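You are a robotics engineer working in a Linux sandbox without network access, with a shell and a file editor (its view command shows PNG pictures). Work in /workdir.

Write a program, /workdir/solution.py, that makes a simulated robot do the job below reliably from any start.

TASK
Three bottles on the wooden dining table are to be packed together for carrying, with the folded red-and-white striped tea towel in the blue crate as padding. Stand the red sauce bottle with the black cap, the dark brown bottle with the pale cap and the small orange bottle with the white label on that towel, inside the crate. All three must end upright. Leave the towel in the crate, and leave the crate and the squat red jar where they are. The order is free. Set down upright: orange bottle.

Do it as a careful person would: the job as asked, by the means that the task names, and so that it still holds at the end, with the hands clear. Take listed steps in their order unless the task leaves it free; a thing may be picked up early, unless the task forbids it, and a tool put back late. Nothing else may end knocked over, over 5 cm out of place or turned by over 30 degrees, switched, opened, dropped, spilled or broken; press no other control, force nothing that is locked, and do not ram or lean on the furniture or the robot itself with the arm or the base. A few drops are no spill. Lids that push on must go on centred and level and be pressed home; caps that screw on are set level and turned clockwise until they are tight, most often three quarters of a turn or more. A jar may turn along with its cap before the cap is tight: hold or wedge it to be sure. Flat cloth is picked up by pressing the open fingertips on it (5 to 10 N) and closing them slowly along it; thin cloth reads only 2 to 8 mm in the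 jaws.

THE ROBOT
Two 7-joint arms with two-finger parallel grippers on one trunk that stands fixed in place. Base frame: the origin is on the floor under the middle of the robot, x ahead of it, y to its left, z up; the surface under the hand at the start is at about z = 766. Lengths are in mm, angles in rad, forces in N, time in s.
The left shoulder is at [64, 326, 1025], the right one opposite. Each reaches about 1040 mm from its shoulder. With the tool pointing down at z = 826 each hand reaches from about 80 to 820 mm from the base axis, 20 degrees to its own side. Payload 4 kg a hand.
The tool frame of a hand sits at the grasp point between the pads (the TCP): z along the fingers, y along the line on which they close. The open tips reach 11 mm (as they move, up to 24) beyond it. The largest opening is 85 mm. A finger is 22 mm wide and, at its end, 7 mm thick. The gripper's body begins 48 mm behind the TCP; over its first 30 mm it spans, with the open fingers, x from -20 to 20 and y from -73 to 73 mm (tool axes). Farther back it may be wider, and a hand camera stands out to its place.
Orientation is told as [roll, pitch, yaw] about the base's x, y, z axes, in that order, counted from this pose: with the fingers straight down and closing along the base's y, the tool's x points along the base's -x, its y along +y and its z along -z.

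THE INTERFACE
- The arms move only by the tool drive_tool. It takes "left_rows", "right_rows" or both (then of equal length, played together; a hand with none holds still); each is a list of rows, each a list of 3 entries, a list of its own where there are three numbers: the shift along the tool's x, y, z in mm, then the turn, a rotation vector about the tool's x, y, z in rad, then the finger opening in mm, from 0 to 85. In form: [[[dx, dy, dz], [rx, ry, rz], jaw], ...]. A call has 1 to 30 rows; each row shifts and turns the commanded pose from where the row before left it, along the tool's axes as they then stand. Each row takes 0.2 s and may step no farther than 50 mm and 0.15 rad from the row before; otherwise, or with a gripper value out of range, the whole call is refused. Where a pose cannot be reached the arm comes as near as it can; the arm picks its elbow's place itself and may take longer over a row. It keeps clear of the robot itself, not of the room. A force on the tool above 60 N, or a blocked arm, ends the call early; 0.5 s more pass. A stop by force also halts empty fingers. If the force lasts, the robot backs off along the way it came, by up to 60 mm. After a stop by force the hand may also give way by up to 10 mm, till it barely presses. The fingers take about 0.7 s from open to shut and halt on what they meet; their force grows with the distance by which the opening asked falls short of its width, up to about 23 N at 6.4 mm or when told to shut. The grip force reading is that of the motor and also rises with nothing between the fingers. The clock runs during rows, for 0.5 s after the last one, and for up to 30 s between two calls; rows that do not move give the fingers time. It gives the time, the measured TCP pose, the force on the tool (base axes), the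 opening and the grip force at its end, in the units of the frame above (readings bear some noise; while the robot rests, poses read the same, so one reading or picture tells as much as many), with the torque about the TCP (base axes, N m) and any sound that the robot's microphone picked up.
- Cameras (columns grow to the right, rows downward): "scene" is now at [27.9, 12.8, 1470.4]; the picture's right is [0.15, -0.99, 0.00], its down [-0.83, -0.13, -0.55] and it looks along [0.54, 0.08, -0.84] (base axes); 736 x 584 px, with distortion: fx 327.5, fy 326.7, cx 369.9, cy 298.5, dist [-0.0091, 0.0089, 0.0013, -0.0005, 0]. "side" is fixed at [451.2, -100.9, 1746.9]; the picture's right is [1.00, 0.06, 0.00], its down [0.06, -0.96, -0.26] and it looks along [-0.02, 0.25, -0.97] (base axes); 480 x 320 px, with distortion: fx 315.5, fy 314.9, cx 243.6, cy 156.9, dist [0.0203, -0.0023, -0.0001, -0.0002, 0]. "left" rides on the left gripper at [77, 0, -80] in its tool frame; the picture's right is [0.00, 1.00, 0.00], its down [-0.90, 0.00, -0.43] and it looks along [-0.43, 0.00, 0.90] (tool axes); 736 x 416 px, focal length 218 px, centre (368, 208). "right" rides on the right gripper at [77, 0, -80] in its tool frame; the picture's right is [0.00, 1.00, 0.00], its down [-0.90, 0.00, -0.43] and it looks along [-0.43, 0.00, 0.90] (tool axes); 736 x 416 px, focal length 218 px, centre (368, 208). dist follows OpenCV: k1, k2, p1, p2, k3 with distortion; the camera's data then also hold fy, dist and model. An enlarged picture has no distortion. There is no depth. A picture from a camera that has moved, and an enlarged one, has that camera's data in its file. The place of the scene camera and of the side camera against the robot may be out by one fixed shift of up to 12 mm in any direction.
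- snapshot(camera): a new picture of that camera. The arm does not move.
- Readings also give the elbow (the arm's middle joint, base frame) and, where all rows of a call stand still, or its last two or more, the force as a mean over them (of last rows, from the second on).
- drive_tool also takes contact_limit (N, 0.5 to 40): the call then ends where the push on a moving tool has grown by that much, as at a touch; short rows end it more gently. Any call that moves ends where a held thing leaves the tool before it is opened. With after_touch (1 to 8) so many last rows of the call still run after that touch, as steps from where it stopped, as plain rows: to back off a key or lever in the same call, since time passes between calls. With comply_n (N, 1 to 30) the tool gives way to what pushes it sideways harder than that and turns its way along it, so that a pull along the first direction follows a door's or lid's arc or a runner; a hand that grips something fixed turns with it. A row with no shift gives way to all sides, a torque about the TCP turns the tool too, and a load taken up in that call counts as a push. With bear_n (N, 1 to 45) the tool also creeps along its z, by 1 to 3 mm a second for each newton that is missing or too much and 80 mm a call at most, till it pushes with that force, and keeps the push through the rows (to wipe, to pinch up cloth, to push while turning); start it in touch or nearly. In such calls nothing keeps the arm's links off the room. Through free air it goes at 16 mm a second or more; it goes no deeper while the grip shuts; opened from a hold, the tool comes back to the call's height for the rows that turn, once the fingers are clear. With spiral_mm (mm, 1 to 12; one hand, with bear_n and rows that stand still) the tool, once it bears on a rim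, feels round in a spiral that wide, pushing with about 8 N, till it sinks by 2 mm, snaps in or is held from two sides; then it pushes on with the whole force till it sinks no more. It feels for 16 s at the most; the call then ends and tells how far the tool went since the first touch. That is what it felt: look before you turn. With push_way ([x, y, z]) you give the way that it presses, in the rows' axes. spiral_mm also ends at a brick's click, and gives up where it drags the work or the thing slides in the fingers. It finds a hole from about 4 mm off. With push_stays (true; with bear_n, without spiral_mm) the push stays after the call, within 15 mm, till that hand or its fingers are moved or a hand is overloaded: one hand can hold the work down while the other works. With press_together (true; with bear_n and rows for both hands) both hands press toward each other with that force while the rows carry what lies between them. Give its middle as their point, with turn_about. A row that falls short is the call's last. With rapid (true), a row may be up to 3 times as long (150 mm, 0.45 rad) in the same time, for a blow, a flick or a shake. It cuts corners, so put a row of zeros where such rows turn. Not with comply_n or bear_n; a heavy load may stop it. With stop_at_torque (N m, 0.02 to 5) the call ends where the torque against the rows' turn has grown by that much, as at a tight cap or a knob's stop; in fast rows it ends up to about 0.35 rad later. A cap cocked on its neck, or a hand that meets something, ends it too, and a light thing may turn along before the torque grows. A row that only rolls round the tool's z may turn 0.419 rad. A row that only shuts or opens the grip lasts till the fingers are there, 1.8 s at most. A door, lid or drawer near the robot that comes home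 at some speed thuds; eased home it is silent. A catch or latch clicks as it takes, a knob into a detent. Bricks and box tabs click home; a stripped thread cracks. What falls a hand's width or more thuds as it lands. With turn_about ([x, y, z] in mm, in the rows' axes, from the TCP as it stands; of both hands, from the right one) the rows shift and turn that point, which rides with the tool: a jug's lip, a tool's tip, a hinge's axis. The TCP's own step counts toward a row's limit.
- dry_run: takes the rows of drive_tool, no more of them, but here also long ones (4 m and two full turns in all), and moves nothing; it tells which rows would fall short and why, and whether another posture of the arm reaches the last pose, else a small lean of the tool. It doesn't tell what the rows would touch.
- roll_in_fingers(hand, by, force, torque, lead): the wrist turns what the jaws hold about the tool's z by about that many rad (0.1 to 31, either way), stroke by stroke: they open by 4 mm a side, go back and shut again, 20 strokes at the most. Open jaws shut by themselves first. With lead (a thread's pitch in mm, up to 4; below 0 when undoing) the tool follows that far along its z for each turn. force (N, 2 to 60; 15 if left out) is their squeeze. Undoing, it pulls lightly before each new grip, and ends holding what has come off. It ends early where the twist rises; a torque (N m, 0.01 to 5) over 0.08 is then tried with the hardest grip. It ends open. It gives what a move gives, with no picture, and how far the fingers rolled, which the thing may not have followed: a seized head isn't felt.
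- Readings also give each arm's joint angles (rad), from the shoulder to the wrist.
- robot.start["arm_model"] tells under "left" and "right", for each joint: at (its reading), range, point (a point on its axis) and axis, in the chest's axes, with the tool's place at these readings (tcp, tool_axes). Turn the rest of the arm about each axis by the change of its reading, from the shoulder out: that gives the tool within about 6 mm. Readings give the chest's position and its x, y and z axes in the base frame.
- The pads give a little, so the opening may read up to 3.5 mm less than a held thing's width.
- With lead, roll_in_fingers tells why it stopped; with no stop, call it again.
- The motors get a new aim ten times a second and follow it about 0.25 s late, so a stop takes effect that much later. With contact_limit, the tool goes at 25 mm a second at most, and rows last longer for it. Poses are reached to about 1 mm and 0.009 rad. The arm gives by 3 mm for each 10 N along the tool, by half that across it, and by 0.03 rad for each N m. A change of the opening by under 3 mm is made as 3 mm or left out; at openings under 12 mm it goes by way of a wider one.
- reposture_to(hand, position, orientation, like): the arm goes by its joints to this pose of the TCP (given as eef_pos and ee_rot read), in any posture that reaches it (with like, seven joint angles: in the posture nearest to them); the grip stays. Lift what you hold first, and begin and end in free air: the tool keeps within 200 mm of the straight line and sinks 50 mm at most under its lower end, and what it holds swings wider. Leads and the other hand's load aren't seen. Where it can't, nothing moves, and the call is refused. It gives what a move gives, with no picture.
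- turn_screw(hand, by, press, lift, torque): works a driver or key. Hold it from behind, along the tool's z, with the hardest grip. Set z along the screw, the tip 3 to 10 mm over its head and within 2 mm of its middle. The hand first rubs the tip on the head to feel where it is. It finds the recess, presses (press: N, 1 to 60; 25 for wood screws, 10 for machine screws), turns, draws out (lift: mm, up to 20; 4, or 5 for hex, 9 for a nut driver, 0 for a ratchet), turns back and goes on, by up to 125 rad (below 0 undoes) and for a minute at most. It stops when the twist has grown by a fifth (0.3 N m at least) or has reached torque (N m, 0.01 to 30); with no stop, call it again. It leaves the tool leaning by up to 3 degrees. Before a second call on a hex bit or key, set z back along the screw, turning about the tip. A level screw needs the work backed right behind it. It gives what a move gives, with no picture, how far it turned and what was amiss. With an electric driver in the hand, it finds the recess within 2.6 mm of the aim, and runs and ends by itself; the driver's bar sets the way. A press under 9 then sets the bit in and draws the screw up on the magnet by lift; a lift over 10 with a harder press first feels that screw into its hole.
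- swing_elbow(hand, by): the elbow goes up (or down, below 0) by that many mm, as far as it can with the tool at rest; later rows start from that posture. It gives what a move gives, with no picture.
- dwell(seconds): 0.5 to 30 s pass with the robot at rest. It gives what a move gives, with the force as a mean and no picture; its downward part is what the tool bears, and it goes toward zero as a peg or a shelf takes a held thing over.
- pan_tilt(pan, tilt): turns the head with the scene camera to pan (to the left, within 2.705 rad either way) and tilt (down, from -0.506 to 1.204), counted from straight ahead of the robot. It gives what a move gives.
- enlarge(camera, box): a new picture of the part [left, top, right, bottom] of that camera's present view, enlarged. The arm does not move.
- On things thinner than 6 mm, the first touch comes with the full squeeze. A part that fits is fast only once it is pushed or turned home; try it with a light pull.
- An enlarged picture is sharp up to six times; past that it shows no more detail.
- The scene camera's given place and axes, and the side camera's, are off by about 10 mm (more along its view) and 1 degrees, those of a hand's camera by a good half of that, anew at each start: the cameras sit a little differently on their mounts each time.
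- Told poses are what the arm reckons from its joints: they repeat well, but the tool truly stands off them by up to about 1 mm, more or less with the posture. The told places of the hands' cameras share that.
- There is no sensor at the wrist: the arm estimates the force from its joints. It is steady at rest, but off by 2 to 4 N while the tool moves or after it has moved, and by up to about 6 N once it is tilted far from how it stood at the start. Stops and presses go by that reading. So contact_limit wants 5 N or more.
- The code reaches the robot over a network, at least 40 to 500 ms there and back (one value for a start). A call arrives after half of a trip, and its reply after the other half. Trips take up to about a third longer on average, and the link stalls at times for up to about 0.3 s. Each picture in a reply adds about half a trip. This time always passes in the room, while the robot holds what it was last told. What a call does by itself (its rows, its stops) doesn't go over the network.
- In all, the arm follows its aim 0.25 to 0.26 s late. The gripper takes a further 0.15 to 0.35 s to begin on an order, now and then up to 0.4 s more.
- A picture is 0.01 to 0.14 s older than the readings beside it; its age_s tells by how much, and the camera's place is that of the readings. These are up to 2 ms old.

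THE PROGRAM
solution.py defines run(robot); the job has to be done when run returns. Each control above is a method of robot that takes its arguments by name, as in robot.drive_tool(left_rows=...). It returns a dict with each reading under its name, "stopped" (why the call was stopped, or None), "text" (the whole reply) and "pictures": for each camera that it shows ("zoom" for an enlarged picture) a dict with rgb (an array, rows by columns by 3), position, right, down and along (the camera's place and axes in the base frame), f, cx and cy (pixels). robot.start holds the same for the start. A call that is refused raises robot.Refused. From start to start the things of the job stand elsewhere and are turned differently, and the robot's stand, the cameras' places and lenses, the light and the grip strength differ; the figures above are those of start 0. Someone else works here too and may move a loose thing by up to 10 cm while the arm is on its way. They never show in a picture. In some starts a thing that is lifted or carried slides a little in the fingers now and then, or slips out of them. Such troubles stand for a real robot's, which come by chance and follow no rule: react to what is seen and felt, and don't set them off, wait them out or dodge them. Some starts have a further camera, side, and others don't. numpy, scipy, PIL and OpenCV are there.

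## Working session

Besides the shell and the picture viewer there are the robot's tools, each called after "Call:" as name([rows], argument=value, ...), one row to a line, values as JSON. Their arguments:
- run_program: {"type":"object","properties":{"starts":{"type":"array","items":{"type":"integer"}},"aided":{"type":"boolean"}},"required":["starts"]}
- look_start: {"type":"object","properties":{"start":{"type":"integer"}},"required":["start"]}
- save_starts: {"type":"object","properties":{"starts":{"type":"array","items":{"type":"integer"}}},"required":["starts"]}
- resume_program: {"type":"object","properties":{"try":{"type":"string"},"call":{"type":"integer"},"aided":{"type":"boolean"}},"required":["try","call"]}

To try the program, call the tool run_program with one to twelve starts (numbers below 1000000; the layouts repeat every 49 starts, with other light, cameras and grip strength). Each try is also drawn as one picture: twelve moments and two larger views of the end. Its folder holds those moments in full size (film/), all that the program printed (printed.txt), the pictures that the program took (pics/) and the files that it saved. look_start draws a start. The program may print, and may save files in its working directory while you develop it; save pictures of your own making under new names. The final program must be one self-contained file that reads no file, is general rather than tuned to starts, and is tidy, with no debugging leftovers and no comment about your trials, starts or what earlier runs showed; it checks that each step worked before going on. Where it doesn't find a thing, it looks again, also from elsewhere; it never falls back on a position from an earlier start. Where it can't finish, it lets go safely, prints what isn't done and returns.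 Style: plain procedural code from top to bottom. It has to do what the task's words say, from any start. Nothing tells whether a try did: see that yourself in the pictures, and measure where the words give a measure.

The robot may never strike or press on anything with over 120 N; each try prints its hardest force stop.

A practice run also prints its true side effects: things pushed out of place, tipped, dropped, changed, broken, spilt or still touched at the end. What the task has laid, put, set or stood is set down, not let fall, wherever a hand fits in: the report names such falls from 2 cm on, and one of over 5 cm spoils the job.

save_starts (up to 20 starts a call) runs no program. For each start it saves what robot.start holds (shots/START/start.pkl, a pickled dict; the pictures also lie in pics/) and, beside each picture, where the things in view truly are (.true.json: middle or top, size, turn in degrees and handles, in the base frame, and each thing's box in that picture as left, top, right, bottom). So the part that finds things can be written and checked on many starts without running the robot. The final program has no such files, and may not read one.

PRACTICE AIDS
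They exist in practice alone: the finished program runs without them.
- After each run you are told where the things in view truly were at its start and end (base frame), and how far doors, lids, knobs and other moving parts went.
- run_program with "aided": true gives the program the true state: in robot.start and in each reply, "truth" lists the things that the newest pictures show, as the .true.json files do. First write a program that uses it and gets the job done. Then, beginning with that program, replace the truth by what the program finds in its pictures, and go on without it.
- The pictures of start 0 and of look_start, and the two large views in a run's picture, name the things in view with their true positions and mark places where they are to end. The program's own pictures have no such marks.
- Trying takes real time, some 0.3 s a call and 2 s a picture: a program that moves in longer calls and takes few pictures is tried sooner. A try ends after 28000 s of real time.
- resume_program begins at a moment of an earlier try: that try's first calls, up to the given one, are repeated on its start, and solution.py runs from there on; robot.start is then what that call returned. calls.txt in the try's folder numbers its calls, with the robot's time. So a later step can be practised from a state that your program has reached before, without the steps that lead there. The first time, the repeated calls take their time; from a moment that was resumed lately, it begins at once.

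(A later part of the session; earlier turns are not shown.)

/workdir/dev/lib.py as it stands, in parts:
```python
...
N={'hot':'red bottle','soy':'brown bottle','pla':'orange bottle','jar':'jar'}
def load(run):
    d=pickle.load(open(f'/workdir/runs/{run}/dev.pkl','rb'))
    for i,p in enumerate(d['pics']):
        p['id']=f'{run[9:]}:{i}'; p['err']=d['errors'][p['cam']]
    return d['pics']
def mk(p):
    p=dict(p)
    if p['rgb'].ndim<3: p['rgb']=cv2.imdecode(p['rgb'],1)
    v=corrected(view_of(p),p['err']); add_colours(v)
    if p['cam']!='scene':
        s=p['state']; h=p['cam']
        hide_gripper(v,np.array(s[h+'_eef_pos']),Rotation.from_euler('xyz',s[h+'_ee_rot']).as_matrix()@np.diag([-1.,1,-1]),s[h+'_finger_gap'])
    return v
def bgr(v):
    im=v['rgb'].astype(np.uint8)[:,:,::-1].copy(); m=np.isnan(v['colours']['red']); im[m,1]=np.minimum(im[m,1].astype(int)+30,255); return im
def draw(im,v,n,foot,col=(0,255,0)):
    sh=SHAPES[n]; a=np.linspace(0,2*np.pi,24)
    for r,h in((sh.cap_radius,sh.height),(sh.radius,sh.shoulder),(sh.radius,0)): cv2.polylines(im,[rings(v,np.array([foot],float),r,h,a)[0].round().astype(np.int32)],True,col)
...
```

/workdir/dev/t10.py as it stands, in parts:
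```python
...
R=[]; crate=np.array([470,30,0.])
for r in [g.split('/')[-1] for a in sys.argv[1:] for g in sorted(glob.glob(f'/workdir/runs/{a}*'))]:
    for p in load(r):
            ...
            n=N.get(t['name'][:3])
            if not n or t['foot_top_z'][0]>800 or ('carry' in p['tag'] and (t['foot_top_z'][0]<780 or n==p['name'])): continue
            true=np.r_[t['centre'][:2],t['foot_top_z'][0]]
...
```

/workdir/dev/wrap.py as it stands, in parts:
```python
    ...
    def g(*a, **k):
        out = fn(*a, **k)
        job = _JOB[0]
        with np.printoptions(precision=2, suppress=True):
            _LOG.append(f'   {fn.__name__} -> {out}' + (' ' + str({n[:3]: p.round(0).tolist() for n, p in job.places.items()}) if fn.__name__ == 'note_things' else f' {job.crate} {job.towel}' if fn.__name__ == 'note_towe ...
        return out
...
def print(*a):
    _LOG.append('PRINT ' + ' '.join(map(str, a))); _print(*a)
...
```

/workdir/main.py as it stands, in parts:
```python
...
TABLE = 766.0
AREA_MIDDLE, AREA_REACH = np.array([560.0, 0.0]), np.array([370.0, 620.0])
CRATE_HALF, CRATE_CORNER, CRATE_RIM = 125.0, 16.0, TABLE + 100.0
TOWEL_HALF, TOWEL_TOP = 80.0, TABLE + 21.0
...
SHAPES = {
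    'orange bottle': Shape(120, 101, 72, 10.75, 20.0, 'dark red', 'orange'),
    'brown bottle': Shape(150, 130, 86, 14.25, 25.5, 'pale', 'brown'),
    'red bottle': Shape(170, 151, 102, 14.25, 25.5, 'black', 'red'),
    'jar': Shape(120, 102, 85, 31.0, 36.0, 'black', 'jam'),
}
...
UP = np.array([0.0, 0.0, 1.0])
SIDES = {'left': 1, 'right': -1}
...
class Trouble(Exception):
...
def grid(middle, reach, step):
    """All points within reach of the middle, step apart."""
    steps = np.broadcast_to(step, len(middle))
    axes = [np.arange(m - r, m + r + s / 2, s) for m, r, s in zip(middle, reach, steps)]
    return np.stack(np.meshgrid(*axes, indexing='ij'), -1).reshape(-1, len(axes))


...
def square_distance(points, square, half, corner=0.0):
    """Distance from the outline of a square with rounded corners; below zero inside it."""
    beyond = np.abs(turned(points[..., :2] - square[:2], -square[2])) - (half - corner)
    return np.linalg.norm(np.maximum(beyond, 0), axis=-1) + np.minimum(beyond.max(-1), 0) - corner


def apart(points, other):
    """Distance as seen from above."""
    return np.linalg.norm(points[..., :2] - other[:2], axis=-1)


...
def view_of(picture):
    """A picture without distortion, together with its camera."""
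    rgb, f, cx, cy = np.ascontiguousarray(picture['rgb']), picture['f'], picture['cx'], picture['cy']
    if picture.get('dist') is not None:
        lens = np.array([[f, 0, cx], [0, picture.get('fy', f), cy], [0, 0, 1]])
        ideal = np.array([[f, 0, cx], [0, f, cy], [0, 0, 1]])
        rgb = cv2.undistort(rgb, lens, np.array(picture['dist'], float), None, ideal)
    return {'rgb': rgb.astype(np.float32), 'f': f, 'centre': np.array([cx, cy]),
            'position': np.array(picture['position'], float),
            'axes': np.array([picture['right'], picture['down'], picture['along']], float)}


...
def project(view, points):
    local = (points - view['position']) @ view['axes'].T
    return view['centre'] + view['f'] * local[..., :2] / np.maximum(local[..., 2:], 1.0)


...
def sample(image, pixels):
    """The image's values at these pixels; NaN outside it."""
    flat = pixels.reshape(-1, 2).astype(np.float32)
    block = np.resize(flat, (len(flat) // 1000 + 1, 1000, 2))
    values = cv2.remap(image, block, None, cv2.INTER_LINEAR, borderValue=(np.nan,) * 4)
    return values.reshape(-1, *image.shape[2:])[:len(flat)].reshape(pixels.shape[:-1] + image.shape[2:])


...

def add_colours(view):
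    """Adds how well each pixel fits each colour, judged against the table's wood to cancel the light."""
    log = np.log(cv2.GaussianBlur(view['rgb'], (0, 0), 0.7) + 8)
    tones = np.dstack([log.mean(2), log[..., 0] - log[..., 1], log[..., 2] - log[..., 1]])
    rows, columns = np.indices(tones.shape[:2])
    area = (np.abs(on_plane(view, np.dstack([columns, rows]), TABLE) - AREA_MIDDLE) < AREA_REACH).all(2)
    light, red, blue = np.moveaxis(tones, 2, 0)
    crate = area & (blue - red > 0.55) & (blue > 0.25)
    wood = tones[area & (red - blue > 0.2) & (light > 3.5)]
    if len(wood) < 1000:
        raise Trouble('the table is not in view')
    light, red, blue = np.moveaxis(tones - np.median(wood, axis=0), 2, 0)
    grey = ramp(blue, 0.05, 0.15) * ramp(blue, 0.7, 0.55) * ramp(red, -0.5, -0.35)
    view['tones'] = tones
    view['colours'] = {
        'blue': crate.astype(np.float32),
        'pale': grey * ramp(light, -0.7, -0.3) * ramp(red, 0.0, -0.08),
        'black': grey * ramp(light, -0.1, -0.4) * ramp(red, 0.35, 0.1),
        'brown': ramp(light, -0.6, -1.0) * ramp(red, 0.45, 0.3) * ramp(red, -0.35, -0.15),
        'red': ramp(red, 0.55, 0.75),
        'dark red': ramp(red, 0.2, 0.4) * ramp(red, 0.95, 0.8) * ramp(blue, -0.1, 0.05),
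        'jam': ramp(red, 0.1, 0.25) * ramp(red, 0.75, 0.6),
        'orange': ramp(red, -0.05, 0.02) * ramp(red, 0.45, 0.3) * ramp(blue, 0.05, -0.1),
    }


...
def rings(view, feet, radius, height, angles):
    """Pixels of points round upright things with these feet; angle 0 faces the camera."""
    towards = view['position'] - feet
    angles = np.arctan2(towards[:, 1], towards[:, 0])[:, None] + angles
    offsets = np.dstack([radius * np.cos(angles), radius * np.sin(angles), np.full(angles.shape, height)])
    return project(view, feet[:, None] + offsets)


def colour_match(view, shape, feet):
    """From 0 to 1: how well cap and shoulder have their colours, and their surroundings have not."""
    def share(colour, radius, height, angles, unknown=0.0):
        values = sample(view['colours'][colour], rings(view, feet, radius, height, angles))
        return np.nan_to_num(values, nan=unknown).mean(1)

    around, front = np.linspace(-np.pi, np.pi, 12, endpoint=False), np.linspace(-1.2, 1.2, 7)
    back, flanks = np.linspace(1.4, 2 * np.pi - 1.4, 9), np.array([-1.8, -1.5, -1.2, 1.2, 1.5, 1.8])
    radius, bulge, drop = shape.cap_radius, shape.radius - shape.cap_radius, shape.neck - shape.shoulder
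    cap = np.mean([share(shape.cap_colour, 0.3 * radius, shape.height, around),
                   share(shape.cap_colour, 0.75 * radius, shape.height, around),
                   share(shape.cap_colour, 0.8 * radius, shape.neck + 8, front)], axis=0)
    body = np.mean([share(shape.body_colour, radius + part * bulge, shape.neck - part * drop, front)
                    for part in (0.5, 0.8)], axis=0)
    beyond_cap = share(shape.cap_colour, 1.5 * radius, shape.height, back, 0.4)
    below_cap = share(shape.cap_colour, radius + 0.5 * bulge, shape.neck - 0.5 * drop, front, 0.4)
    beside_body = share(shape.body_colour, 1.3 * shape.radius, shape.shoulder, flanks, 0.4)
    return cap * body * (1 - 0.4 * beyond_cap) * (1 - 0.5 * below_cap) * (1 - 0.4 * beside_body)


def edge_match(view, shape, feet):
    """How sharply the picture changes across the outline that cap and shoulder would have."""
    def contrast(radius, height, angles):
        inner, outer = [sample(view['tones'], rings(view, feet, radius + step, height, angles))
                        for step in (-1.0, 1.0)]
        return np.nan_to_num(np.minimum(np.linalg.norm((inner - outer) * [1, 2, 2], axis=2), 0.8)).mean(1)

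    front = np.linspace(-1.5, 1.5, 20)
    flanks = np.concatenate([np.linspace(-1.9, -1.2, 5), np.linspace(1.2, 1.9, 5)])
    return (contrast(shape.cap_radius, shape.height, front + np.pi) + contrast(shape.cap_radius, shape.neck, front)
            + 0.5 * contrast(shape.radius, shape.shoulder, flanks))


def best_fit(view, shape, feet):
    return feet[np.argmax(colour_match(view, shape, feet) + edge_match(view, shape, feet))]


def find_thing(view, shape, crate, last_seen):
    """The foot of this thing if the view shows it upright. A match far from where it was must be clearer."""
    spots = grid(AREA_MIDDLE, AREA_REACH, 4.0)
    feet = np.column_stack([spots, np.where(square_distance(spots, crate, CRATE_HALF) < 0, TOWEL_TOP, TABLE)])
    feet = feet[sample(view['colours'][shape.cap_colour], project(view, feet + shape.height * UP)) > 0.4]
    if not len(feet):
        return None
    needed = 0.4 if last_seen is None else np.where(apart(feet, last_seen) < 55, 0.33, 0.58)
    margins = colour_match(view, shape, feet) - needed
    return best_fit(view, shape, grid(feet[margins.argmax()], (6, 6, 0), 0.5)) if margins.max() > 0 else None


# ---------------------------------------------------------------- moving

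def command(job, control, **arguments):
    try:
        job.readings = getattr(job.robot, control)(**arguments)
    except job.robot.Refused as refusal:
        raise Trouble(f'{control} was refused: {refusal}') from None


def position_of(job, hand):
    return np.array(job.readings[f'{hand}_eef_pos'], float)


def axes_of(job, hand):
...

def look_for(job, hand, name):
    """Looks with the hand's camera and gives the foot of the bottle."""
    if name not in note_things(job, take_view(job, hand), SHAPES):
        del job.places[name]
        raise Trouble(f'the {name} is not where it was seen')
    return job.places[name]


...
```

View /workdir/view/z.png

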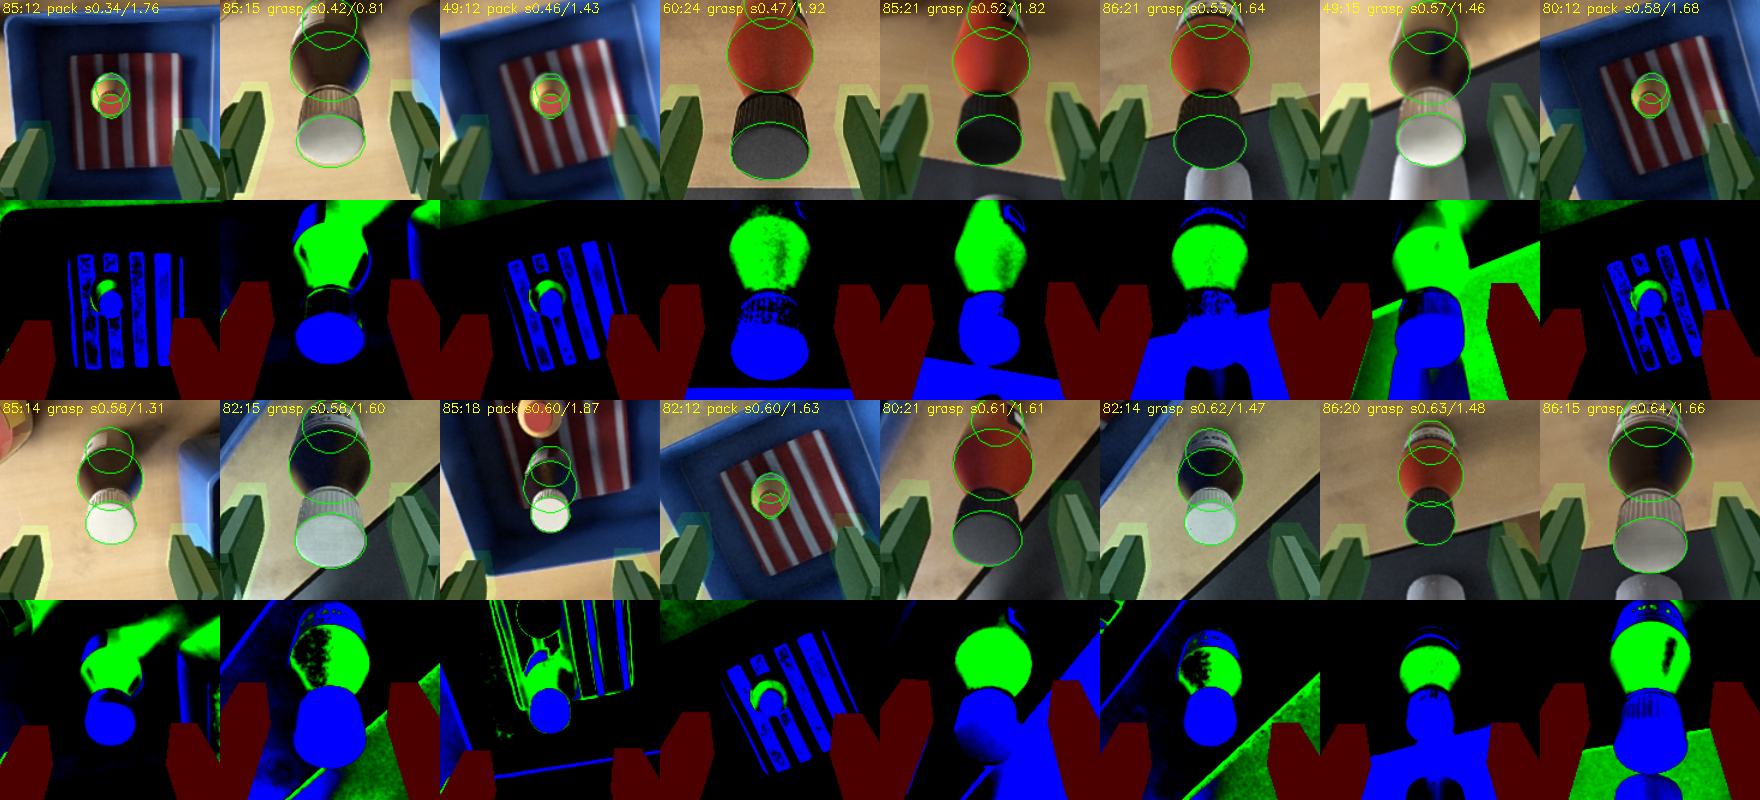

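```bash
cd /workdir && python3 - <<'E'
s=open('main.py').read()
s=s.replace("""    cap = np.mean([share(shape.cap_colour, 0.3 * radius, shape.height, around),
                   share(shape.cap_colour, 0.75 * radius, shape.height, around),
                   share(shape.cap_colour, 0.8 * radius, shape.neck + 8, front)], axis=0)
    body = np.mean([share(shape.body_colour, radius + part * bulge, shape.neck - part * drop, front)
                    for part in (0.5, 0.8)], axis=0)
""","""    cap = (0.3 * share(shape.cap_colour, 0.3 * radius, shape.height, around)
           + 0.5 * share(shape.cap_colour, 0.75 * radius, shape.height, around)
           + 0.2 * share(shape.cap_colour, 0.8 * radius, shape.neck + 8, front))
    body = np.mean([share(shape.body_colour, radius + part * bulge, shape.neck - part * drop, front)
                    for part in (0.55, 0.8)], axis=0)
""")
s=s.replace("radius + 0.5 * bulge, shape.neck - 0.5 * drop, front, 0.4)","radius + 0.7 * bulge, shape.neck - 0.7 * drop, front, 0.4)")
open('main.py','w').write(s)
E
cat > dev/t12.py <<'E'
from lib import *
R=[]; crate=np.array([470,30,0.])
G=grid(AREA_MIDDLE,AREA_REACH,4.); G=np.c_[G,np.where(square_distance(G,crate,125)<0,TOWEL_TOP,TABLE)]
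def pics():
    for r in [g.split('/')[-1] for a in sys.argv[1:] for g in sorted(glob.glob(f'/workdir/runs/{a}*'))]:
        for p in load(r): p['run']=r; yield p
    for p in pickle.load(open('/workdir/dev/data.pkl','rb')):
        if p['tag'] in('cal','hover','up','survey'):
            p['run']=None; p['name']=N.get((p['name'] or '')[:3]); p['tag']='look_for' if p['tag'] in('hover','up') else p['tag']; yield p
for p in pics():
    if 'slide' in p['tag'] or 'carry' in p['tag']: continue
    v=mk(p); sc=p['cam']=='scene'
    for t in p['truth']:
        n=N.get(t['name'][:3])
        if not n: continue
        sh=SHAPES[n]; true=np.r_[t['centre'][:2],t['foot_top_z'][0]]
        F=G[sample(v['colours'][sh.cap_colour],project(v,G+[0,0,sh.height]))>0.4]
        if not sc: F=F[apart(F,v['position'])<1.2*(v['position'][2]-F[:,2]-sh.height)]
        if not len(F): continue
        s=colour_match(v,sh,F); d=apart(F,true)
        for kind,m in(('T',d<(55 if sc else 12)),('F',d>(70 if sc else 40))):
            if m.any() and s[m].max()>.05:
                f=best_fit(v,sh,grid(F[m][s[m].argmax()],(6,6,0),.5))
                if kind=='T' and n==p['name'] and 'look_for' in p['tag']: kind='A'
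                R.append((p['id'],kind,n,sc,s[m].max(),edge_match(v,sh,f[None])[0],apart(f,true),p['run'],f))
pickle.dump(R,open('/workdir/dev/R2.pkl','wb'))
ims=[]
for sc in(False,True):
  row=[]
  for n in SHAPES:
    im=np.full((440,440,3),255,np.uint8)
    for k in np.arange(0,1.01,.1): cv2.line(im,(int(20+400*k),0),(int(20+400*k),440),(225,225,225))
    for k in np.arange(0,2.1,.5): cv2.line(im,(0,int(420-200*k)),(440,int(420-200*k)),(200,200,200))
    for r in R:
        if r[2]==n and r[3]==sc: cv2.circle(im,(int(20+400*r[4]),int(420-200*r[5])),2,{'T':(255,100,0),'A':(0,160,0),'F':(0,0,255)}[r[1]],-1)
    cv2.putText(im,n+(' scene' if sc else ''),(25,15),0,.5,(0,0,0)); row.append(im)
  ims.append(np.hstack(row))
cv2.imwrite('/workdir/view/z.png',np.vstack(ims))
E
time python3 dev/t12.py 012 011 2>&1 | grep -v Warn
```

```text
real	0m30.285s
user	0m29.295s
sys	0m1.180s
```

View /workdir/view/z.png

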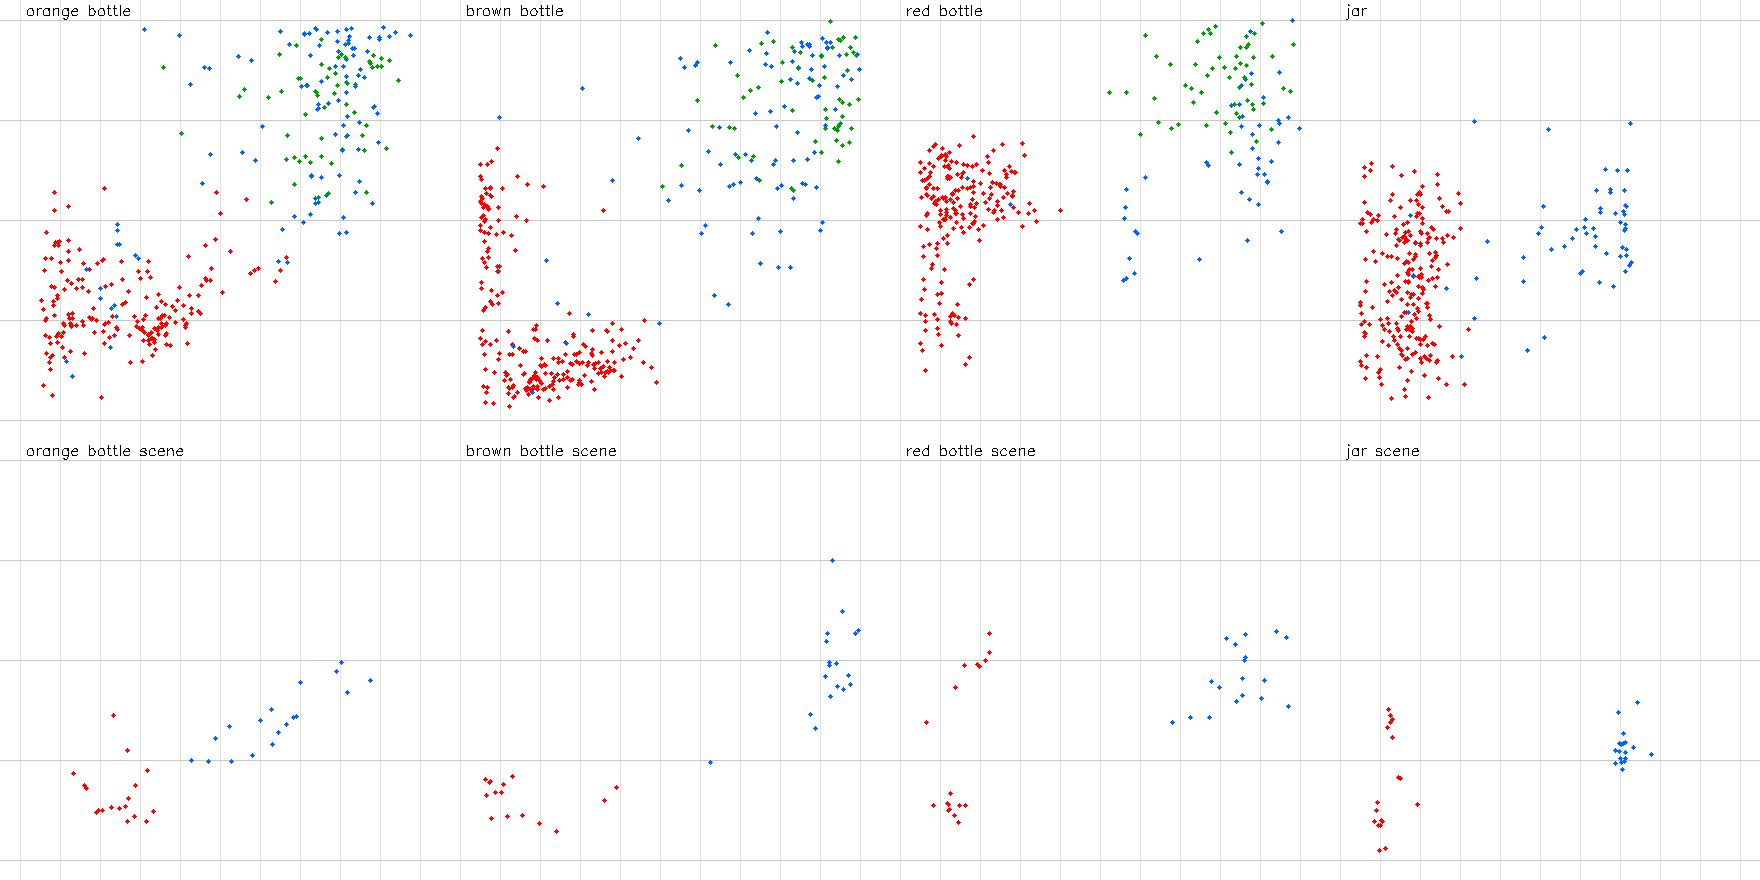

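```bash
cd /workdir && python3 - <<'E'
s=open('main.py').read()
s=s.replace("""        inner, outer = [sample(view['tones'], rings(view, feet, radius + step, height, angles))
                        for step in (-1.0, 1.0)]
""","""        inner, outer = [sample(view['tones'], rings(view, feet, radius + way * step, height, angles))
                        for way in (-1, 1)]
""")
s=s.replace("""    front = np.linspace(-1.5, 1.5, 20)
""","""    step = max(1.0, 1.2 * np.linalg.norm(feet[0] + shape.height * UP - view['position']) / view['f'])
    front = np.linspace(-1.5, 1.5, 20)
""")
open('main.py','w').write(s)
E
python3 dev/t12.py 012 011 2>&1 | grep -v Warn; cat > dev/t13.py <<'E'
from lib import *
R=pickle.load(open('/workdir/dev/R2.pkl','rb'))
for sc in(False,True):
  for n in SHAPES:
    q=lambda k:np.sort([r[4]*r[5] for r in R if r[2]==n and r[3]==sc and r[1]==k])
    e=np.sort([r[6] for r in R if r[2]==n and r[3]==sc and r[1] in 'AT' and r[4]*r[5]>.35])
    print(n[:3],sc,'A',q('A')[:4],'T',np.percentile(q('T'),[0,10,25,50]),'F',q('F')[-5:],'err',e[-3:],'errA',np.sort([r[6] for r in R if r[2]==n and r[1]=='A'])[-3:])
E
python3 dev/t13.py
```

```text
ora False A [0.68 0.69 0.93 1.  ] T [0.05 0.27 1.12 1.41] F [0.62 0.64 0.64 0.67 0.7 ] err [5.   5.15 7.5 ] errA [2.83 2.83 3.54]
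bro False A [0.59 0.71 0.9  0.91] T [0.05 0.55 1.01 1.36] F [0.24 0.26 0.28 0.31 0.43] err [4.03 4.47 4.47] errA [2.69 3.16 3.35]
red False A [0.86 0.86 0.93 0.99] T [0.24 0.66 1.16 1.62] F [0.37 0.39 0.41 0.42 0.43] err [4.74 5.41 5.85] errA [2.69 2.83 3.04]
jar False A [] T [0.1  0.32 0.6  0.99] F [0.35 0.35 0.35 0.35 0.36] err [6.58 6.71 8.38] errA []
ora True A [] T [0.65 0.82 0.92 1.11] F [0.24 0.25 0.33 0.35 0.37] err [33.59 33.71 50.45] errA [2.83 2.83 3.54]
bro True A [] T [0.8  1.25 1.34 1.55] F [0.11 0.11 0.14 0.24 0.26] err [22.73 26.48 29.57] errA [2.69 3.16 3.35]
red True A [] T [1.28 1.34 1.49 1.62] F [0.31 0.32 0.32 0.33 0.35] err [26.2  26.25 48.21] errA [2.69 2.83 3.04]
jar True A [] T [1.02 1.06 1.09 1.13] F [0.17 0.17 0.18 0.18 0.18] err [32.19 33.29 39.96] errA []
```

```bash
cd /workdir && python3 - <<'E'
s=open('main.py').read()
a=s.index("def find_thing"); b=s.index("# ---------------------------------------------------------------- moving")
s=s[:a]+'''def find_thing(view, shape, crate, last_seen):
    """The foot of this thing if the view shows it upright. A match far from where it was must be clearer."""
    spots = grid(AREA_MIDDLE, AREA_REACH, 4.0)
    feet = np.column_stack([spots, np.where(square_distance(spots, crate, CRATE_HALF) < 0, TOWEL_TOP, TABLE)])
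    tops = feet + shape.height * UP
    likely = sample(view['colours'][shape.cap_colour], project(view, tops)) > 0.4
    if view['camera'] != 'scene':
        likely &= apart(tops, view['position']) < 1.2 * (view['position'][2] - tops[:, 2])  # steep views only
    feet = feet[likely]
    scores = colour_match(view, shape, feet)
    found, best = None, 0.0
    for _ in range(8):
        if scores.max(initial=0) < 0.2:
            break
        peak = scores.argmax()
        foot = best_fit(view, shape, grid(feet[peak], (6, 6, 0), 0.5))
        quality = scores[peak] * edge_match(view, shape, foot[None])[0]
        expected = last_seen is not None and apart(foot, last_seen) < 55
        if quality > max(best, 0.5 if view['camera'] == 'scene' else 0.45 if expected else 0.8):
            found, best = foot, quality
        scores[apart(feet, feet[peak]) < 25] = 0
    return found


'''+s[b:]
s=s.replace("""    add_colours(view)
    if camera in SIDES:""","""    view['camera'] = camera
    add_colours(view)
    if camera in SIDES:""")
open('main.py','w').write(s)
s=open('dev/lib.py').read()
s=s.replace("add_colours(v)","add_colours(v); v['camera']=p['cam']")
open('dev/lib.py','w').write(s)
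E
time python3 dev/t10.py 012 011 2>&1 | grep -v Warn; cat main.py dev/wrap.py > solution.py
```

```text
target 3.5355339059327378 [1.5  2.55 3.33] min score [0.36 0.46 0.47 0.52 0.55 0.56]
0 29 [1.12 2.29] [2.06 2.24 2.5  2.5  2.69]
10 45 [1.58 2.55] [2.55 2.83 3.16 3.54 3.64]
20 78 [1.27 2.59] [3.35 3.54 3.61 3.91 5.39]
30 47 [1.5  2.75] [2.83 3.16 3.64 3.81 4.27]
40 76 [2.06 4.62] [5.15 5.41 5.85 6.58 6.71]
50 11 [ 7.5  14.33] [ 8.49 10.   10.31 14.33 19.16]
real	0m21.907s
user	0m21.346s
sys	0m0.724s
```

Call:
run_program(starts=[50,51,54,55,56,57,58,59,61,62,63,64], aided=false)

```text
start 50: the program ran to its end; ended at 141 s after 101 calls; force stops 0; side effects: none; picture: runs/013_start50/film.png
truly, at the start (base frame, mm): hot sauce bottle middle [523.0, -311.0, 851.0], turned -119.0 degrees; folded tea towel middle [470.0, 30.0, 778.0], turned 90.0 degrees; soy sauce bottle middle [547.0, 224.0, 841.0], turned 26.0 degrees; plant food bottle middle [416.0, 345.0, 826.0], turned -154.0 degrees; recycling crate middle [470.0, 30.0, 816.0], turned 90.0 degrees; jar middle [650.0, 330.0, 826.0], turned 90.0 degrees
truly, at the end (base frame, mm): hot sauce bottle middle [470.0, -7.0, 872.0], turned -148.0 degrees; folded tea towel middle [470.0, 30.0, 778.0], turned 90.0 degrees; soy sauce bottle middle [443.0, 54.0, 862.0], turned 26.0 degrees; plant food bottle middle [506.0, 46.0, 847.0], turned -154.0 degrees; jar middle [650.0, 330.0, 826.0], turned 90.0 degrees
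All three bottles stand upright on the towel.

start 51: the program ran to its end; ended at 148 s after 95 calls; force stops 0; side effects: none; picture: runs/013_start51/film.png
truly, at the start (base frame, mm): hot sauce bottle middle [444.0, -413.0, 851.0], turned -6.0 degrees; folded tea towel middle [470.0, 30.0, 778.0], turned 90.0 degrees; soy sauce bottle middle [547.0, 262.0, 841.0], turned -96.0 degrees; plant food bottle middle [544.0, 376.0, 826.0], turned 180.0 degrees; recycling crate middle [470.0, 30.0, 816.0], turned 90.0 degrees; jar middle [650.0, 330.0, 826.0], turned 90.0 degrees
truly, at the end (base frame, mm): hot sauce bottle middle [469.0, -7.0, 872.0], turned -21.0 degrees; folded tea towel middle [470.0, 30.0, 778.0], turned 90.0 degrees; soy sauce bottle middle [443.0, 55.0, 862.0], turned -90.0 degrees; plant food bottle middle [505.0, 45.0, 847.0], turned 179.0 degrees; jar middle [650.0, 330.0, 826.0], turned 90.0 degrees
All three bottles stand upright on the towel.

start 54: the program ran to its end; ended at 145 s after 98 calls; force stops 0; side effects: none; picture: runs/013_start54/film.png
truly, at the start (base frame, mm): hot sauce bottle middle [353.0, -230.0, 851.0], turned 172.0 degrees; folded tea towel middle [470.0, 30.0, 778.0], turned 90.0 degrees; soy sauce bottle middle [355.0, 346.0, 841.0], turned 51.0 degrees; plant food bottle middle [281.0, 129.0, 826.0], turned -64.0 degrees; jar middle [650.0, 330.0, 826.0], turned 90.0 degrees; recycling crate middle [470.0, 30.0, 816.0], turned 90.0 degrees
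truly, at the end (base frame, mm): hot sauce bottle middle [469.0, -6.0, 872.0], turned 115.0 degrees; folded tea towel middle [470.0, 30.0, 778.0], turned 90.0 degrees; soy sauce bottle middle [445.0, 55.0, 862.0], turned 51.0 degrees; plant food bottle middle [506.0, 46.0, 847.0], turned -64.0 degrees; jar middle [650.0, 330.0, 826.0], turned 90.0 degrees
All three bottles stand upright on the towel.

start 55: the program ran to its end; ended at 149 s after 98 calls; force stops 0; side effects: none; picture: runs/013_start55/film.png
truly, at the start (base frame, mm): hot sauce bottle middle [379.0, -353.0, 851.0], turned -152.0 degrees; folded tea towel middle [470.0, 30.0, 778.0], turned 90.0 degrees; soy sauce bottle middle [450.0, 316.0, 841.0], turned -87.0 degrees; plant food bottle middle [602.0, 208.0, 826.0], turned 19.0 degrees; jar middle [650.0, 330.0, 826.0], turned 90.0 degrees; recycling crate middle [470.0, 30.0, 816.0], turned 90.0 degrees
truly, at the end (base frame, mm): hot sauce bottle middle [473.0, -7.0, 872.0], turned 180.0 degrees; folded tea towel middle [470.0, 30.0, 778.0], turned 90.0 degrees; soy sauce bottle middle [443.0, 56.0, 862.0], turned -87.0 degrees; plant food bottle middle [504.0, 46.0, 847.0], turned 19.0 degrees; jar middle [650.0, 330.0, 826.0], turned 90.0 degrees
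All three bottles stand upright on the towel.

start 56: the program ran to its end; ended at 137 s after 95 calls; force stops 0; side effects: none; picture: runs/013_start56/film.png
truly, at the start (base frame, mm): hot sauce bottle middle [474.0, -367.0, 851.0], turned 159.0 degrees; folded tea towel middle [470.0, 30.0, 778.0], turned 90.0 degrees; soy sauce bottle middle [302.0, 237.0, 841.0], turned -29.0 degrees; plant food bottle middle [637.0, 165.0, 826.0], turned 178.0 degrees; jar middle [650.0, 330.0, 826.0], turned 90.0 degrees; recycling crate middle [470.0, 30.0, 816.0], turned 90.0 degrees
truly, at the end (base frame, mm): hot sauce bottle middle [475.0, -8.0, 872.0], turned 131.0 degrees; folded tea towel middle [470.0, 30.0, 778.0], turned 90.0 degrees; soy sauce bottle middle [445.0, 54.0, 862.0], turned -28.0 degrees; plant food bottle middle [505.0, 47.0, 847.0], turned 178.0 degrees; jar middle [650.0, 330.0, 826.0], turned 90.0 degrees
All three bottles stand upright on the towel.

start 57: the program ran to its end; ended at 188 s after 131 calls; force stops 0; side effects: none; picture: runs/013_start57/film.png
truly, at the start (base frame, mm): hot sauce bottle middle [421.0, -268.0, 851.0], turned 141.0 degrees; folded tea towel middle [470.0, 30.0, 778.0], turned 90.0 degrees; soy sauce bottle middle [269.0, 332.0, 841.0], turned 22.0 degrees; plant food bottle middle [442.0, 219.0, 826.0], turned -143.0 degrees; jar middle [650.0, 330.0, 826.0], turned 90.0 degrees; recycling crate middle [470.0, 30.0, 816.0], turned 90.0 degrees
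truly, at the end (base frame, mm): hot sauce bottle middle [473.0, -6.0, 872.0], turned 98.0 degrees; folded tea towel middle [470.0, 30.0, 778.0], turned 90.0 degrees; soy sauce bottle middle [443.0, 55.0, 862.0], turned 26.0 degrees; plant food bottle middle [503.0, 46.0, 847.0], turned -143.0 degrees; jar middle [650.0, 330.0, 826.0], turned 90.0 degrees
Trying again: the orange bottle is not where it was seen.
Trying again: stopped in row 2 (left hand): the held thing left the tool; the commanded pose is now the measured one.
Trying again: the orange bottle is not where it was seen.
All three bottles stand upright on the towel.

start 58: the program ran to its end; ended at 137 s after 98 calls; force stops 0; side effects: none; picture: runs/013_start58/film.png
truly, at the start (base frame, mm): hot sauce bottle middle [498.0, -344.0, 851.0], turned -20.0 degrees; folded tea towel middle [470.0, 30.0, 778.0], turned 90.0 degrees; soy sauce bottle middle [563.0, 289.0, 841.0], turned -17.0 degrees; plant food bottle middle [469.0, 263.0, 826.0], turned 38.0 degrees; recycling crate middle [470.0, 30.0, 816.0], turned 90.0 degrees; jar middle [650.0, 330.0, 826.0], turned 90.0 degrees
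truly, at the end (base frame, mm): hot sauce bottle middle [473.0, -7.0, 872.0], turned -49.0 degrees; folded tea towel middle [470.0, 30.0, 778.0], turned 90.0 degrees; soy sauce bottle middle [443.0, 54.0, 862.0], turned -17.0 degrees; plant food bottle middle [507.0, 46.0, 847.0], turned 37.0 degrees; jar middle [650.0, 330.0, 826.0], turned 90.0 degrees
All three bottles stand upright on the towel.

start 59: the program ran to its end; ended at 165 s after 98 calls; force stops 0; side effects: none; picture: runs/013_start59/film.png
truly, at the start (base frame, mm): hot sauce bottle middle [312.0, -290.0, 851.0], turned 92.0 degrees; folded tea towel middle [470.0, 30.0, 778.0], turned 90.0 degrees; soy sauce bottle middle [238.0, 121.0, 841.0], turned -31.0 degrees; plant food bottle middle [645.0, 205.0, 826.0], turned -104.0 degrees; recycling crate middle [470.0, 30.0, 816.0], turned 90.0 degrees; jar middle [650.0, 330.0, 826.0], turned 90.0 degrees
truly, at the end (base frame, mm): hot sauce bottle middle [474.0, -8.0, 872.0], turned 50.0 degrees; folded tea towel middle [470.0, 30.0, 778.0], turned 90.0 degrees; soy sauce bottle middle [442.0, 53.0, 862.0], turned -16.0 degrees; plant food bottle middle [506.0, 50.0, 847.0], turned -103.0 degrees; jar middle [650.0, 330.0, 826.0], turned 90.0 degrees
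All three bottles stand upright on the towel.

start 61: the program ran to its end; ended at 156 s after 95 calls; force stops 0; side effects: none; picture: runs/013_start61/film.png
truly, at the start (base frame, mm): hot sauce bottle middle [272.0, -234.0, 851.0], turned -49.0 degrees; folded tea towel middle [470.0, 30.0, 778.0], turned 90.0 degrees; soy sauce bottle middle [393.0, 269.0, 841.0], turned 85.0 degrees; plant food bottle middle [300.0, 295.0, 826.0], turned 147.0 degrees; recycling crate middle [470.0, 30.0, 816.0], turned 90.0 degrees; jar middle [650.0, 330.0, 826.0], turned 90.0 degrees
truly, at the end (base frame, mm): hot sauce bottle middle [477.0, -10.0, 872.0], turned -106.0 degrees; folded tea towel middle [470.0, 30.0, 778.0], turned 90.0 degrees; soy sauce bottle middle [443.0, 55.0, 862.0], turned 85.0 degrees; plant food bottle middle [505.0, 46.0, 847.0], turned 147.0 degrees; jar middle [650.0, 330.0, 826.0], turned 90.0 degrees
All three bottles stand upright on the towel.

start 62: the program ran to its end; ended at 159 s after 98 calls; force stops 0; side effects: none; picture: runs/013_start62/film.png
truly, at the start (base frame, mm): hot sauce bottle middle [472.0, -184.0, 851.0], turned -36.0 degrees; folded tea towel middle [470.0, 30.0, 778.0], turned 90.0 degrees; soy sauce bottle middle [307.0, 427.0, 841.0], turned 179.0 degrees; plant food bottle middle [487.0, 281.0, 826.0], turned 65.0 degrees; jar middle [650.0, 330.0, 826.0], turned 90.0 degrees; recycling crate middle [470.0, 30.0, 816.0], turned 90.0 degrees
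truly, at the end (base frame, mm): hot sauce bottle middle [470.0, -7.0, 872.0], turned -79.0 degrees; folded tea towel middle [470.0, 30.0, 778.0], turned 90.0 degrees; soy sauce bottle middle [442.0, 56.0, 862.0], turned 179.0 degrees; plant food bottle middle [506.0, 45.0, 847.0], turned 65.0 degrees; jar middle [650.0, 330.0, 826.0], turned 90.0 degrees
All three bottles stand upright on the towel.

start 63: the program ran to its end; ended at 156 s after 101 calls; force stops 0; side effects: none; picture: runs/013_start63/film.png
truly, at the start (base frame, mm): hot sauce bottle middle [448.0, -343.0, 851.0], turned 153.0 degrees; folded tea towel middle [470.0, 30.0, 778.0], turned 90.0 degrees; soy sauce bottle middle [246.0, 408.0, 841.0], turned -91.0 degrees; plant food bottle middle [659.0, 141.0, 826.0], turned -14.0 degrees; recycling crate middle [470.0, 30.0, 816.0], turned 90.0 degrees; jar middle [650.0, 330.0, 826.0], turned 90.0 degrees
truly, at the end (base frame, mm): hot sauce bottle middle [473.0, -8.0, 872.0], turned 124.0 degrees; folded tea towel middle [470.0, 30.0, 778.0], turned 90.0 degrees; soy sauce bottle middle [442.0, 56.0, 862.0], turned -93.0 degrees; plant food bottle middle [507.0, 48.0, 847.0], turned -9.0 degrees; jar middle [650.0, 330.0, 826.0], turned 90.0 degrees
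All three bottles stand upright on the towel.

start 64: the program ran to its end; ended at 156 s after 101 calls; force stops 0; side effects: none; picture: runs/013_start64/film.png
truly, at the start (base frame, mm): hot sauce bottle middle [263.0, -403.0, 851.0], turned 41.0 degrees; folded tea towel middle [470.0, 30.0, 778.0], turned 90.0 degrees; soy sauce bottle middle [550.0, 371.0, 841.0], turned -159.0 degrees; plant food bottle middle [427.0, 313.0, 826.0], turned 73.0 degrees; jar middle [650.0, 330.0, 826.0], turned 90.0 degrees; recycling crate middle [470.0, 30.0, 816.0], turned 90.0 degrees
truly, at the end (base frame, mm): hot sauce bottle middle [475.0, -8.0, 872.0], turned 26.0 degrees; folded tea towel middle [470.0, 30.0, 778.0], turned 90.0 degrees; soy sauce bottle middle [446.0, 56.0, 862.0], turned -159.0 degrees; plant food bottle middle [506.0, 46.0, 847.0], turned 73.0 degrees; jar middle [650.0, 330.0, 826.0], turned 90.0 degrees
All three bottles stand upright on the towel.
```

```bash
cd /workdir && sed 's/  */ /g; s/ q \[[^]]*\]//' runs/013_start57/log.txt | awk '/park<pack/{f=1} f' | cut -c1-170 | head -64 | grep -v choose; cat > dev/show.py <<'E'
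from lib import *
P=load(sys.argv[1]); ims=[]
for i in map(int,sys.argv[2:]):
    v=mk(P[i]); im=bgr(v); cv2.putText(im,str(i),(3,18),0,.6,(0,255,255),2); ims.append(cv2.resize(im,(590,334)))
while len(ims)%3: ims.append(ims[0]*0)
cv2.imwrite('/workdir/view/z.png',np.vstack([np.hstack(ims[i:i+3]) for i in range(0,len(ims),3)]))
E
```

```text
 46.6 park<pack r [480.1, -450.5, 1130.3] rot [-0.0, -0.0, 3.14] gap 60.5 Fz 1.0 
 49.0 move<hover_over<pack l [441.6, 218.1, 1031.4] rot [0.0, 0.0, 2.12] gap 60.5 Fz 0.6 
 pic 7 take_view<look_for<hover_over
 note_things -> {'orange bottle', 'jar'} {'ora': [442.0, 221.0, 766.0], 'bro': [264.0, 332.0, 766.0], 'red': [422.0, -270.0, 766.0], 'jar': [654.0, 332.0, 766.0]}
 53.9 move<grasp<pack l [441.9, 221.3, 928.3] rot [0.0, 0.0, 2.12] gap 60.5 Fz 1.5 
 pic 8 take_view<look_for<grasp
 note_things -> {'orange bottle'} {'ora': [442.0, 220.0, 766.0], 'bro': [264.0, 332.0, 766.0], 'red': [422.0, -270.0, 766.0], 'jar': [654.0, 332.0, 766.0]}
 56.5 move<grasp<pack l [442.9, 219.8, 884.3] rot [0.0, 0.0, 2.12] gap 60.5 Fz 0.2 
 pic 9 take_view<look_for<grasp
 note_things -> set() {'ora': [442.0, 220.0, 766.0], 'bro': [264.0, 332.0, 766.0], 'red': [422.0, -270.0, 766.0], 'jar': [654.0, 332.0, 766.0]}
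PRINT Trying again: the orange bottle is not where it was seen.
 59.0 move<rise<let_go l [444.4, 219.2, 1030.0] rot [0.01, 0.0, 2.12] gap 60.5 Fz 0.8 
 60.4 move<rise<park l [443.4, 219.2, 1130.6] rot [0.0, 0.0, 2.12] gap 60.5 Fz -0.3 
 62.2 park<views_of_table<search l [480.6, 451.0, 1129.6] rot [0.0, 0.0, 3.14] gap 60.5 Fz 0.6 
 63.3 views_of_table<search<pack r [480.0, -450.2, 1130.0] rot [-0.0, -0.0, 3.14] gap 60.5 Fz 0.5 
 pic 10 take_view<views_of_table<search
 note_things -> {'orange bottle'} {'bro': [264.0, 332.0, 766.0], 'red': [422.0, -270.0, 766.0], 'jar': [654.0, 332.0, 766.0], 'ora': [436.0, 223.0, 766.0]}
 66.1 move<hover_over<pack l [436.2, 223.9, 1031.3] rot [-0.0, -0.0, 2.38] gap 60.5 Fz 0.5 
 pic 11 take_view<look_for<hover_over
 note_things -> {'orange bottle', 'jar'} {'bro': [264.0, 332.0, 766.0], 'red': [422.0, -270.0, 766.0], 'jar': [652.0, 330.0, 766.0], 'ora': [442.0, 220.0, 766.0]}
 71.8 move<grasp<pack l [442.5, 218.6, 928.9] rot [0.0, 0.0, 2.37] gap 60.5 Fz 1.4 
 pic 12 take_view<look_for<grasp
 note_things -> {'orange bottle'} {'bro': [264.0, 332.0, 766.0], 'red': [422.0, -270.0, 766.0], 'jar': [652.0, 330.0, 766.0], 'ora': [442.0, 220.0, 766.0]}
 74.3 move<grasp<pack l [442.2, 220.0, 883.7] rot [0.0, -0.0, 2.37] gap 60.5 Fz 0.4 
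 pic 13 take_view<look_for<grasp
 note_things -> {'orange bottle'} {'bro': [264.0, 332.0, 766.0], 'red': [422.0, -270.0, 766.0], 'jar': [652.0, 330.0, 766.0], 'ora': [442.0, 220.0, 766.0]}
 76.1 set_opening<grasp<pack l [442.1, 220.0, 883.6] rot [0.0, -0.0, 2.37] gap 21.1 Fz 0.4 
 77.3 move<lift<pack l [442.0, 219.9, 929.4] rot [-0.0, 0.0, 2.37] gap 0.0 Fz 1.5 stopped in row 2 (left hand): the held thing left the tool; the commanded pose is now th
PRINT Trying again: stopped in row 2 (left hand): the held thing left the tool; the commanded pose is now the measured one.
 79.3 let_go<pack r [480.1, -450.2, 1130.0] rot [-0.0, -0.0, 3.14] gap 60.5 Fz 1.3 
 80.9 set_opening<let_go<pack l [441.9, 219.9, 929.3] rot [-0.0, 0.0, 2.37] gap 60.5 Fz 1.1 
 83.0 move<rise<let_go l [441.6, 219.8, 1030.2] rot [-0.0, 0.0, 2.37] gap 60.5 Fz 0.1 
 84.3 move<hover_over<pack l [442.5, 221.1, 1030.9] rot [-0.0, 0.0, 2.12] gap 60.5 Fz 0.6 
 pic 14 take_view<look_for<hover_over
 note_things -> {'orange bottle', 'jar'} {'bro': [264.0, 332.0, 766.0], 'red': [422.0, -270.0, 766.0], 'jar': [652.0, 330.0, 766.0], 'ora': [443.0, 218.0, 766.0]}
 89.3 move<grasp<pack l [442.7, 217.7, 928.8] rot [0.0, 0.0, 2.12] gap 60.5 Fz 0.4 
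 pic 15 take_view<look_for<grasp
 note_things -> {'orange bottle'} {'bro': [264.0, 332.0, 766.0], 'red': [422.0, -270.0, 766.0], 'jar': [652.0, 330.0, 766.0], 'ora': [443.0, 218.0, 766.0]}
 91.9 move<grasp<pack l [442.7, 217.9, 884.0] rot [-0.0, -0.0, 2.12] gap 60.5 Fz 0.7 
 pic 16 take_view<look_for<grasp
 note_things -> set() {'bro': [264.0, 332.0, 766.0], 'red': [422.0, -270.0, 766.0], 'jar': [652.0, 330.0, 766.0], 'ora': [443.0, 218.0, 766.0]}
PRINT Trying again: the orange bottle is not where it was seen.
 93.7 move<rise<let_go l [442.5, 218.4, 1031.9] rot [0.0, -0.0, 2.13] gap 60.5 Fz -0.2 
 95.0 move<rise<park l [442.5, 218.6, 1129.2] rot [0.0, -0.0, 2.13] gap 60.5 Fz 0.8 
 97.7 park<views_of_table<search l [480.2, 449.1, 1130.6] rot [-0.0, -0.0, 3.14] gap 60.5 Fz 0.3 
 98.8 views_of_table<search<pack r [480.1, -450.2, 1130.0] rot [-0.0, -0.0, 3.14] gap 60.5 Fz 1.5 
 pic 17 take_view<views_of_table<search
 note_things -> {'orange bottle'} {'bro': [264.0, 332.0, 766.0], 'red': [422.0, -270.0, 766.0], 'jar': [652.0, 330.0, 766.0], 'ora': [436.0, 222.0, 766.0]}
 100.8 move<hover_over<pack l [436.8, 220.9, 1030.0] rot [-0.01, 0.0, 2.37] gap 60.5 Fz -0.3 
 pic 18 take_view<look_for<hover_over
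 note_things -> {'orange bottle', 'jar'} {'bro': [264.0, 332.0, 766.0], 'red': [422.0, -270.0, 766.0], 'jar': [648.0, 328.0, 766.0], 'ora': [442.0, 218.0, 766.0]}
 105.7 move<grasp<pack l [442.4, 217.3, 929.1] rot [0.01, 0.0, 2.37] gap 60.5 Fz 0.7 
 pic 19 take_view<look_for<grasp
 note_things -> {'orange bottle'} {'bro': [264.0, 332.0, 766.0], 'red': [422.0, -270.0, 766.0], 'jar': [648.0, 328.0, 766.0], 'ora': [443.0, 218.0, 766.0]}
 108.3 move<grasp<pack l [442.7, 217.7, 883.6] rot [0.01, 0.0, 2.37] gap 60.5 Fz 0.2 
 pic 20 take_view<look_for<grasp
 note_things -> {'orange bottle'} {'bro': [264.0, 332.0, 766.0], 'red': [422.0, -270.0, 766.0], 'jar': [648.0, 328.0, 766.0], 'ora': [442.0, 218.0, 766.0]}
 110.1 set_opening<grasp<pack l [443.0, 217.7, 883.7] rot [0.0, 0.01, 2.37] gap 21.1 Fz 0.6 
 111.0 move<lift<pack l [442.9, 218.0, 929.3] rot [0.0, -0.0, 2.37] gap 21.1 Fz -0.7 
 pic 21 take_view<slide_in_fingers<g
```

```bash
cd /workdir && cat > dev/cls.py <<'E'
from lib import *
# cls.py run name x y z idx...
P=load(sys.argv[1]); n=N[sys.argv[2]]; sh=SHAPES[n]; f0=np.array(sys.argv[3:6],float); ims=[]
for i in map(int,sys.argv[6:]):
    v=mk(P[i]); im=bgr(v); F=grid(f0,(6,6,0),1.); s=colour_match(v,sh,F); f=best_fit(v,sh,F)
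    m=np.nan_to_num(np.dstack([v['colours'][sh.cap_colour],v['colours'][sh.body_colour],np.isnan(v['colours']['red'])*.3])*255).astype(np.uint8)
    draw(m,v,n,f,(255,255,255)); c=project(v,f+(sh.neck-10)*UP); M=np.array([[2,0,170-2*c[0]],[0,2,150-2*c[1]]])
    im=np.vstack([cv2.warpAffine(x,M,(340,300)) for x in(im,m)])
    cv2.putText(im,'%d s%.2f/%.2f'%(i,s.max(),edge_match(v,sh,f[None])[0]),(2,12),0,.5,(0,255,255)); ims.append(im)
    print(i,f,sample(v['tones'],project(v,f+sh.height*UP)[None])[0],np.nanmedian(v['tones'].reshape(-1,3),0))
cv2.imwrite('/workdir/view/z.png',np.hstack(ims))
E
python3 dev/cls.py 013_start57 pla 442 219 766 7 8 9 13 16 2>&1 | grep -v Warn
```

```text
7 [442. 221. 766.] [ 4.62  0.72 -0.05] [ 4.46  0.16 -0.2 ]
8 [443. 220. 766.] [4.8  0.55 0.01] [ 4.51  0.14 -0.12]
9 [442. 220. 766.] [4.94 0.29 0.06] [ 4.38  0.13 -0.07]
13 [442. 220. 766.] [4.73 0.48 0.03] [ 4.45  0.13 -0.07]
16 [442. 219. 766.] [5.01 0.27 0.05] [ 4.42  0.13 -0.07]
```

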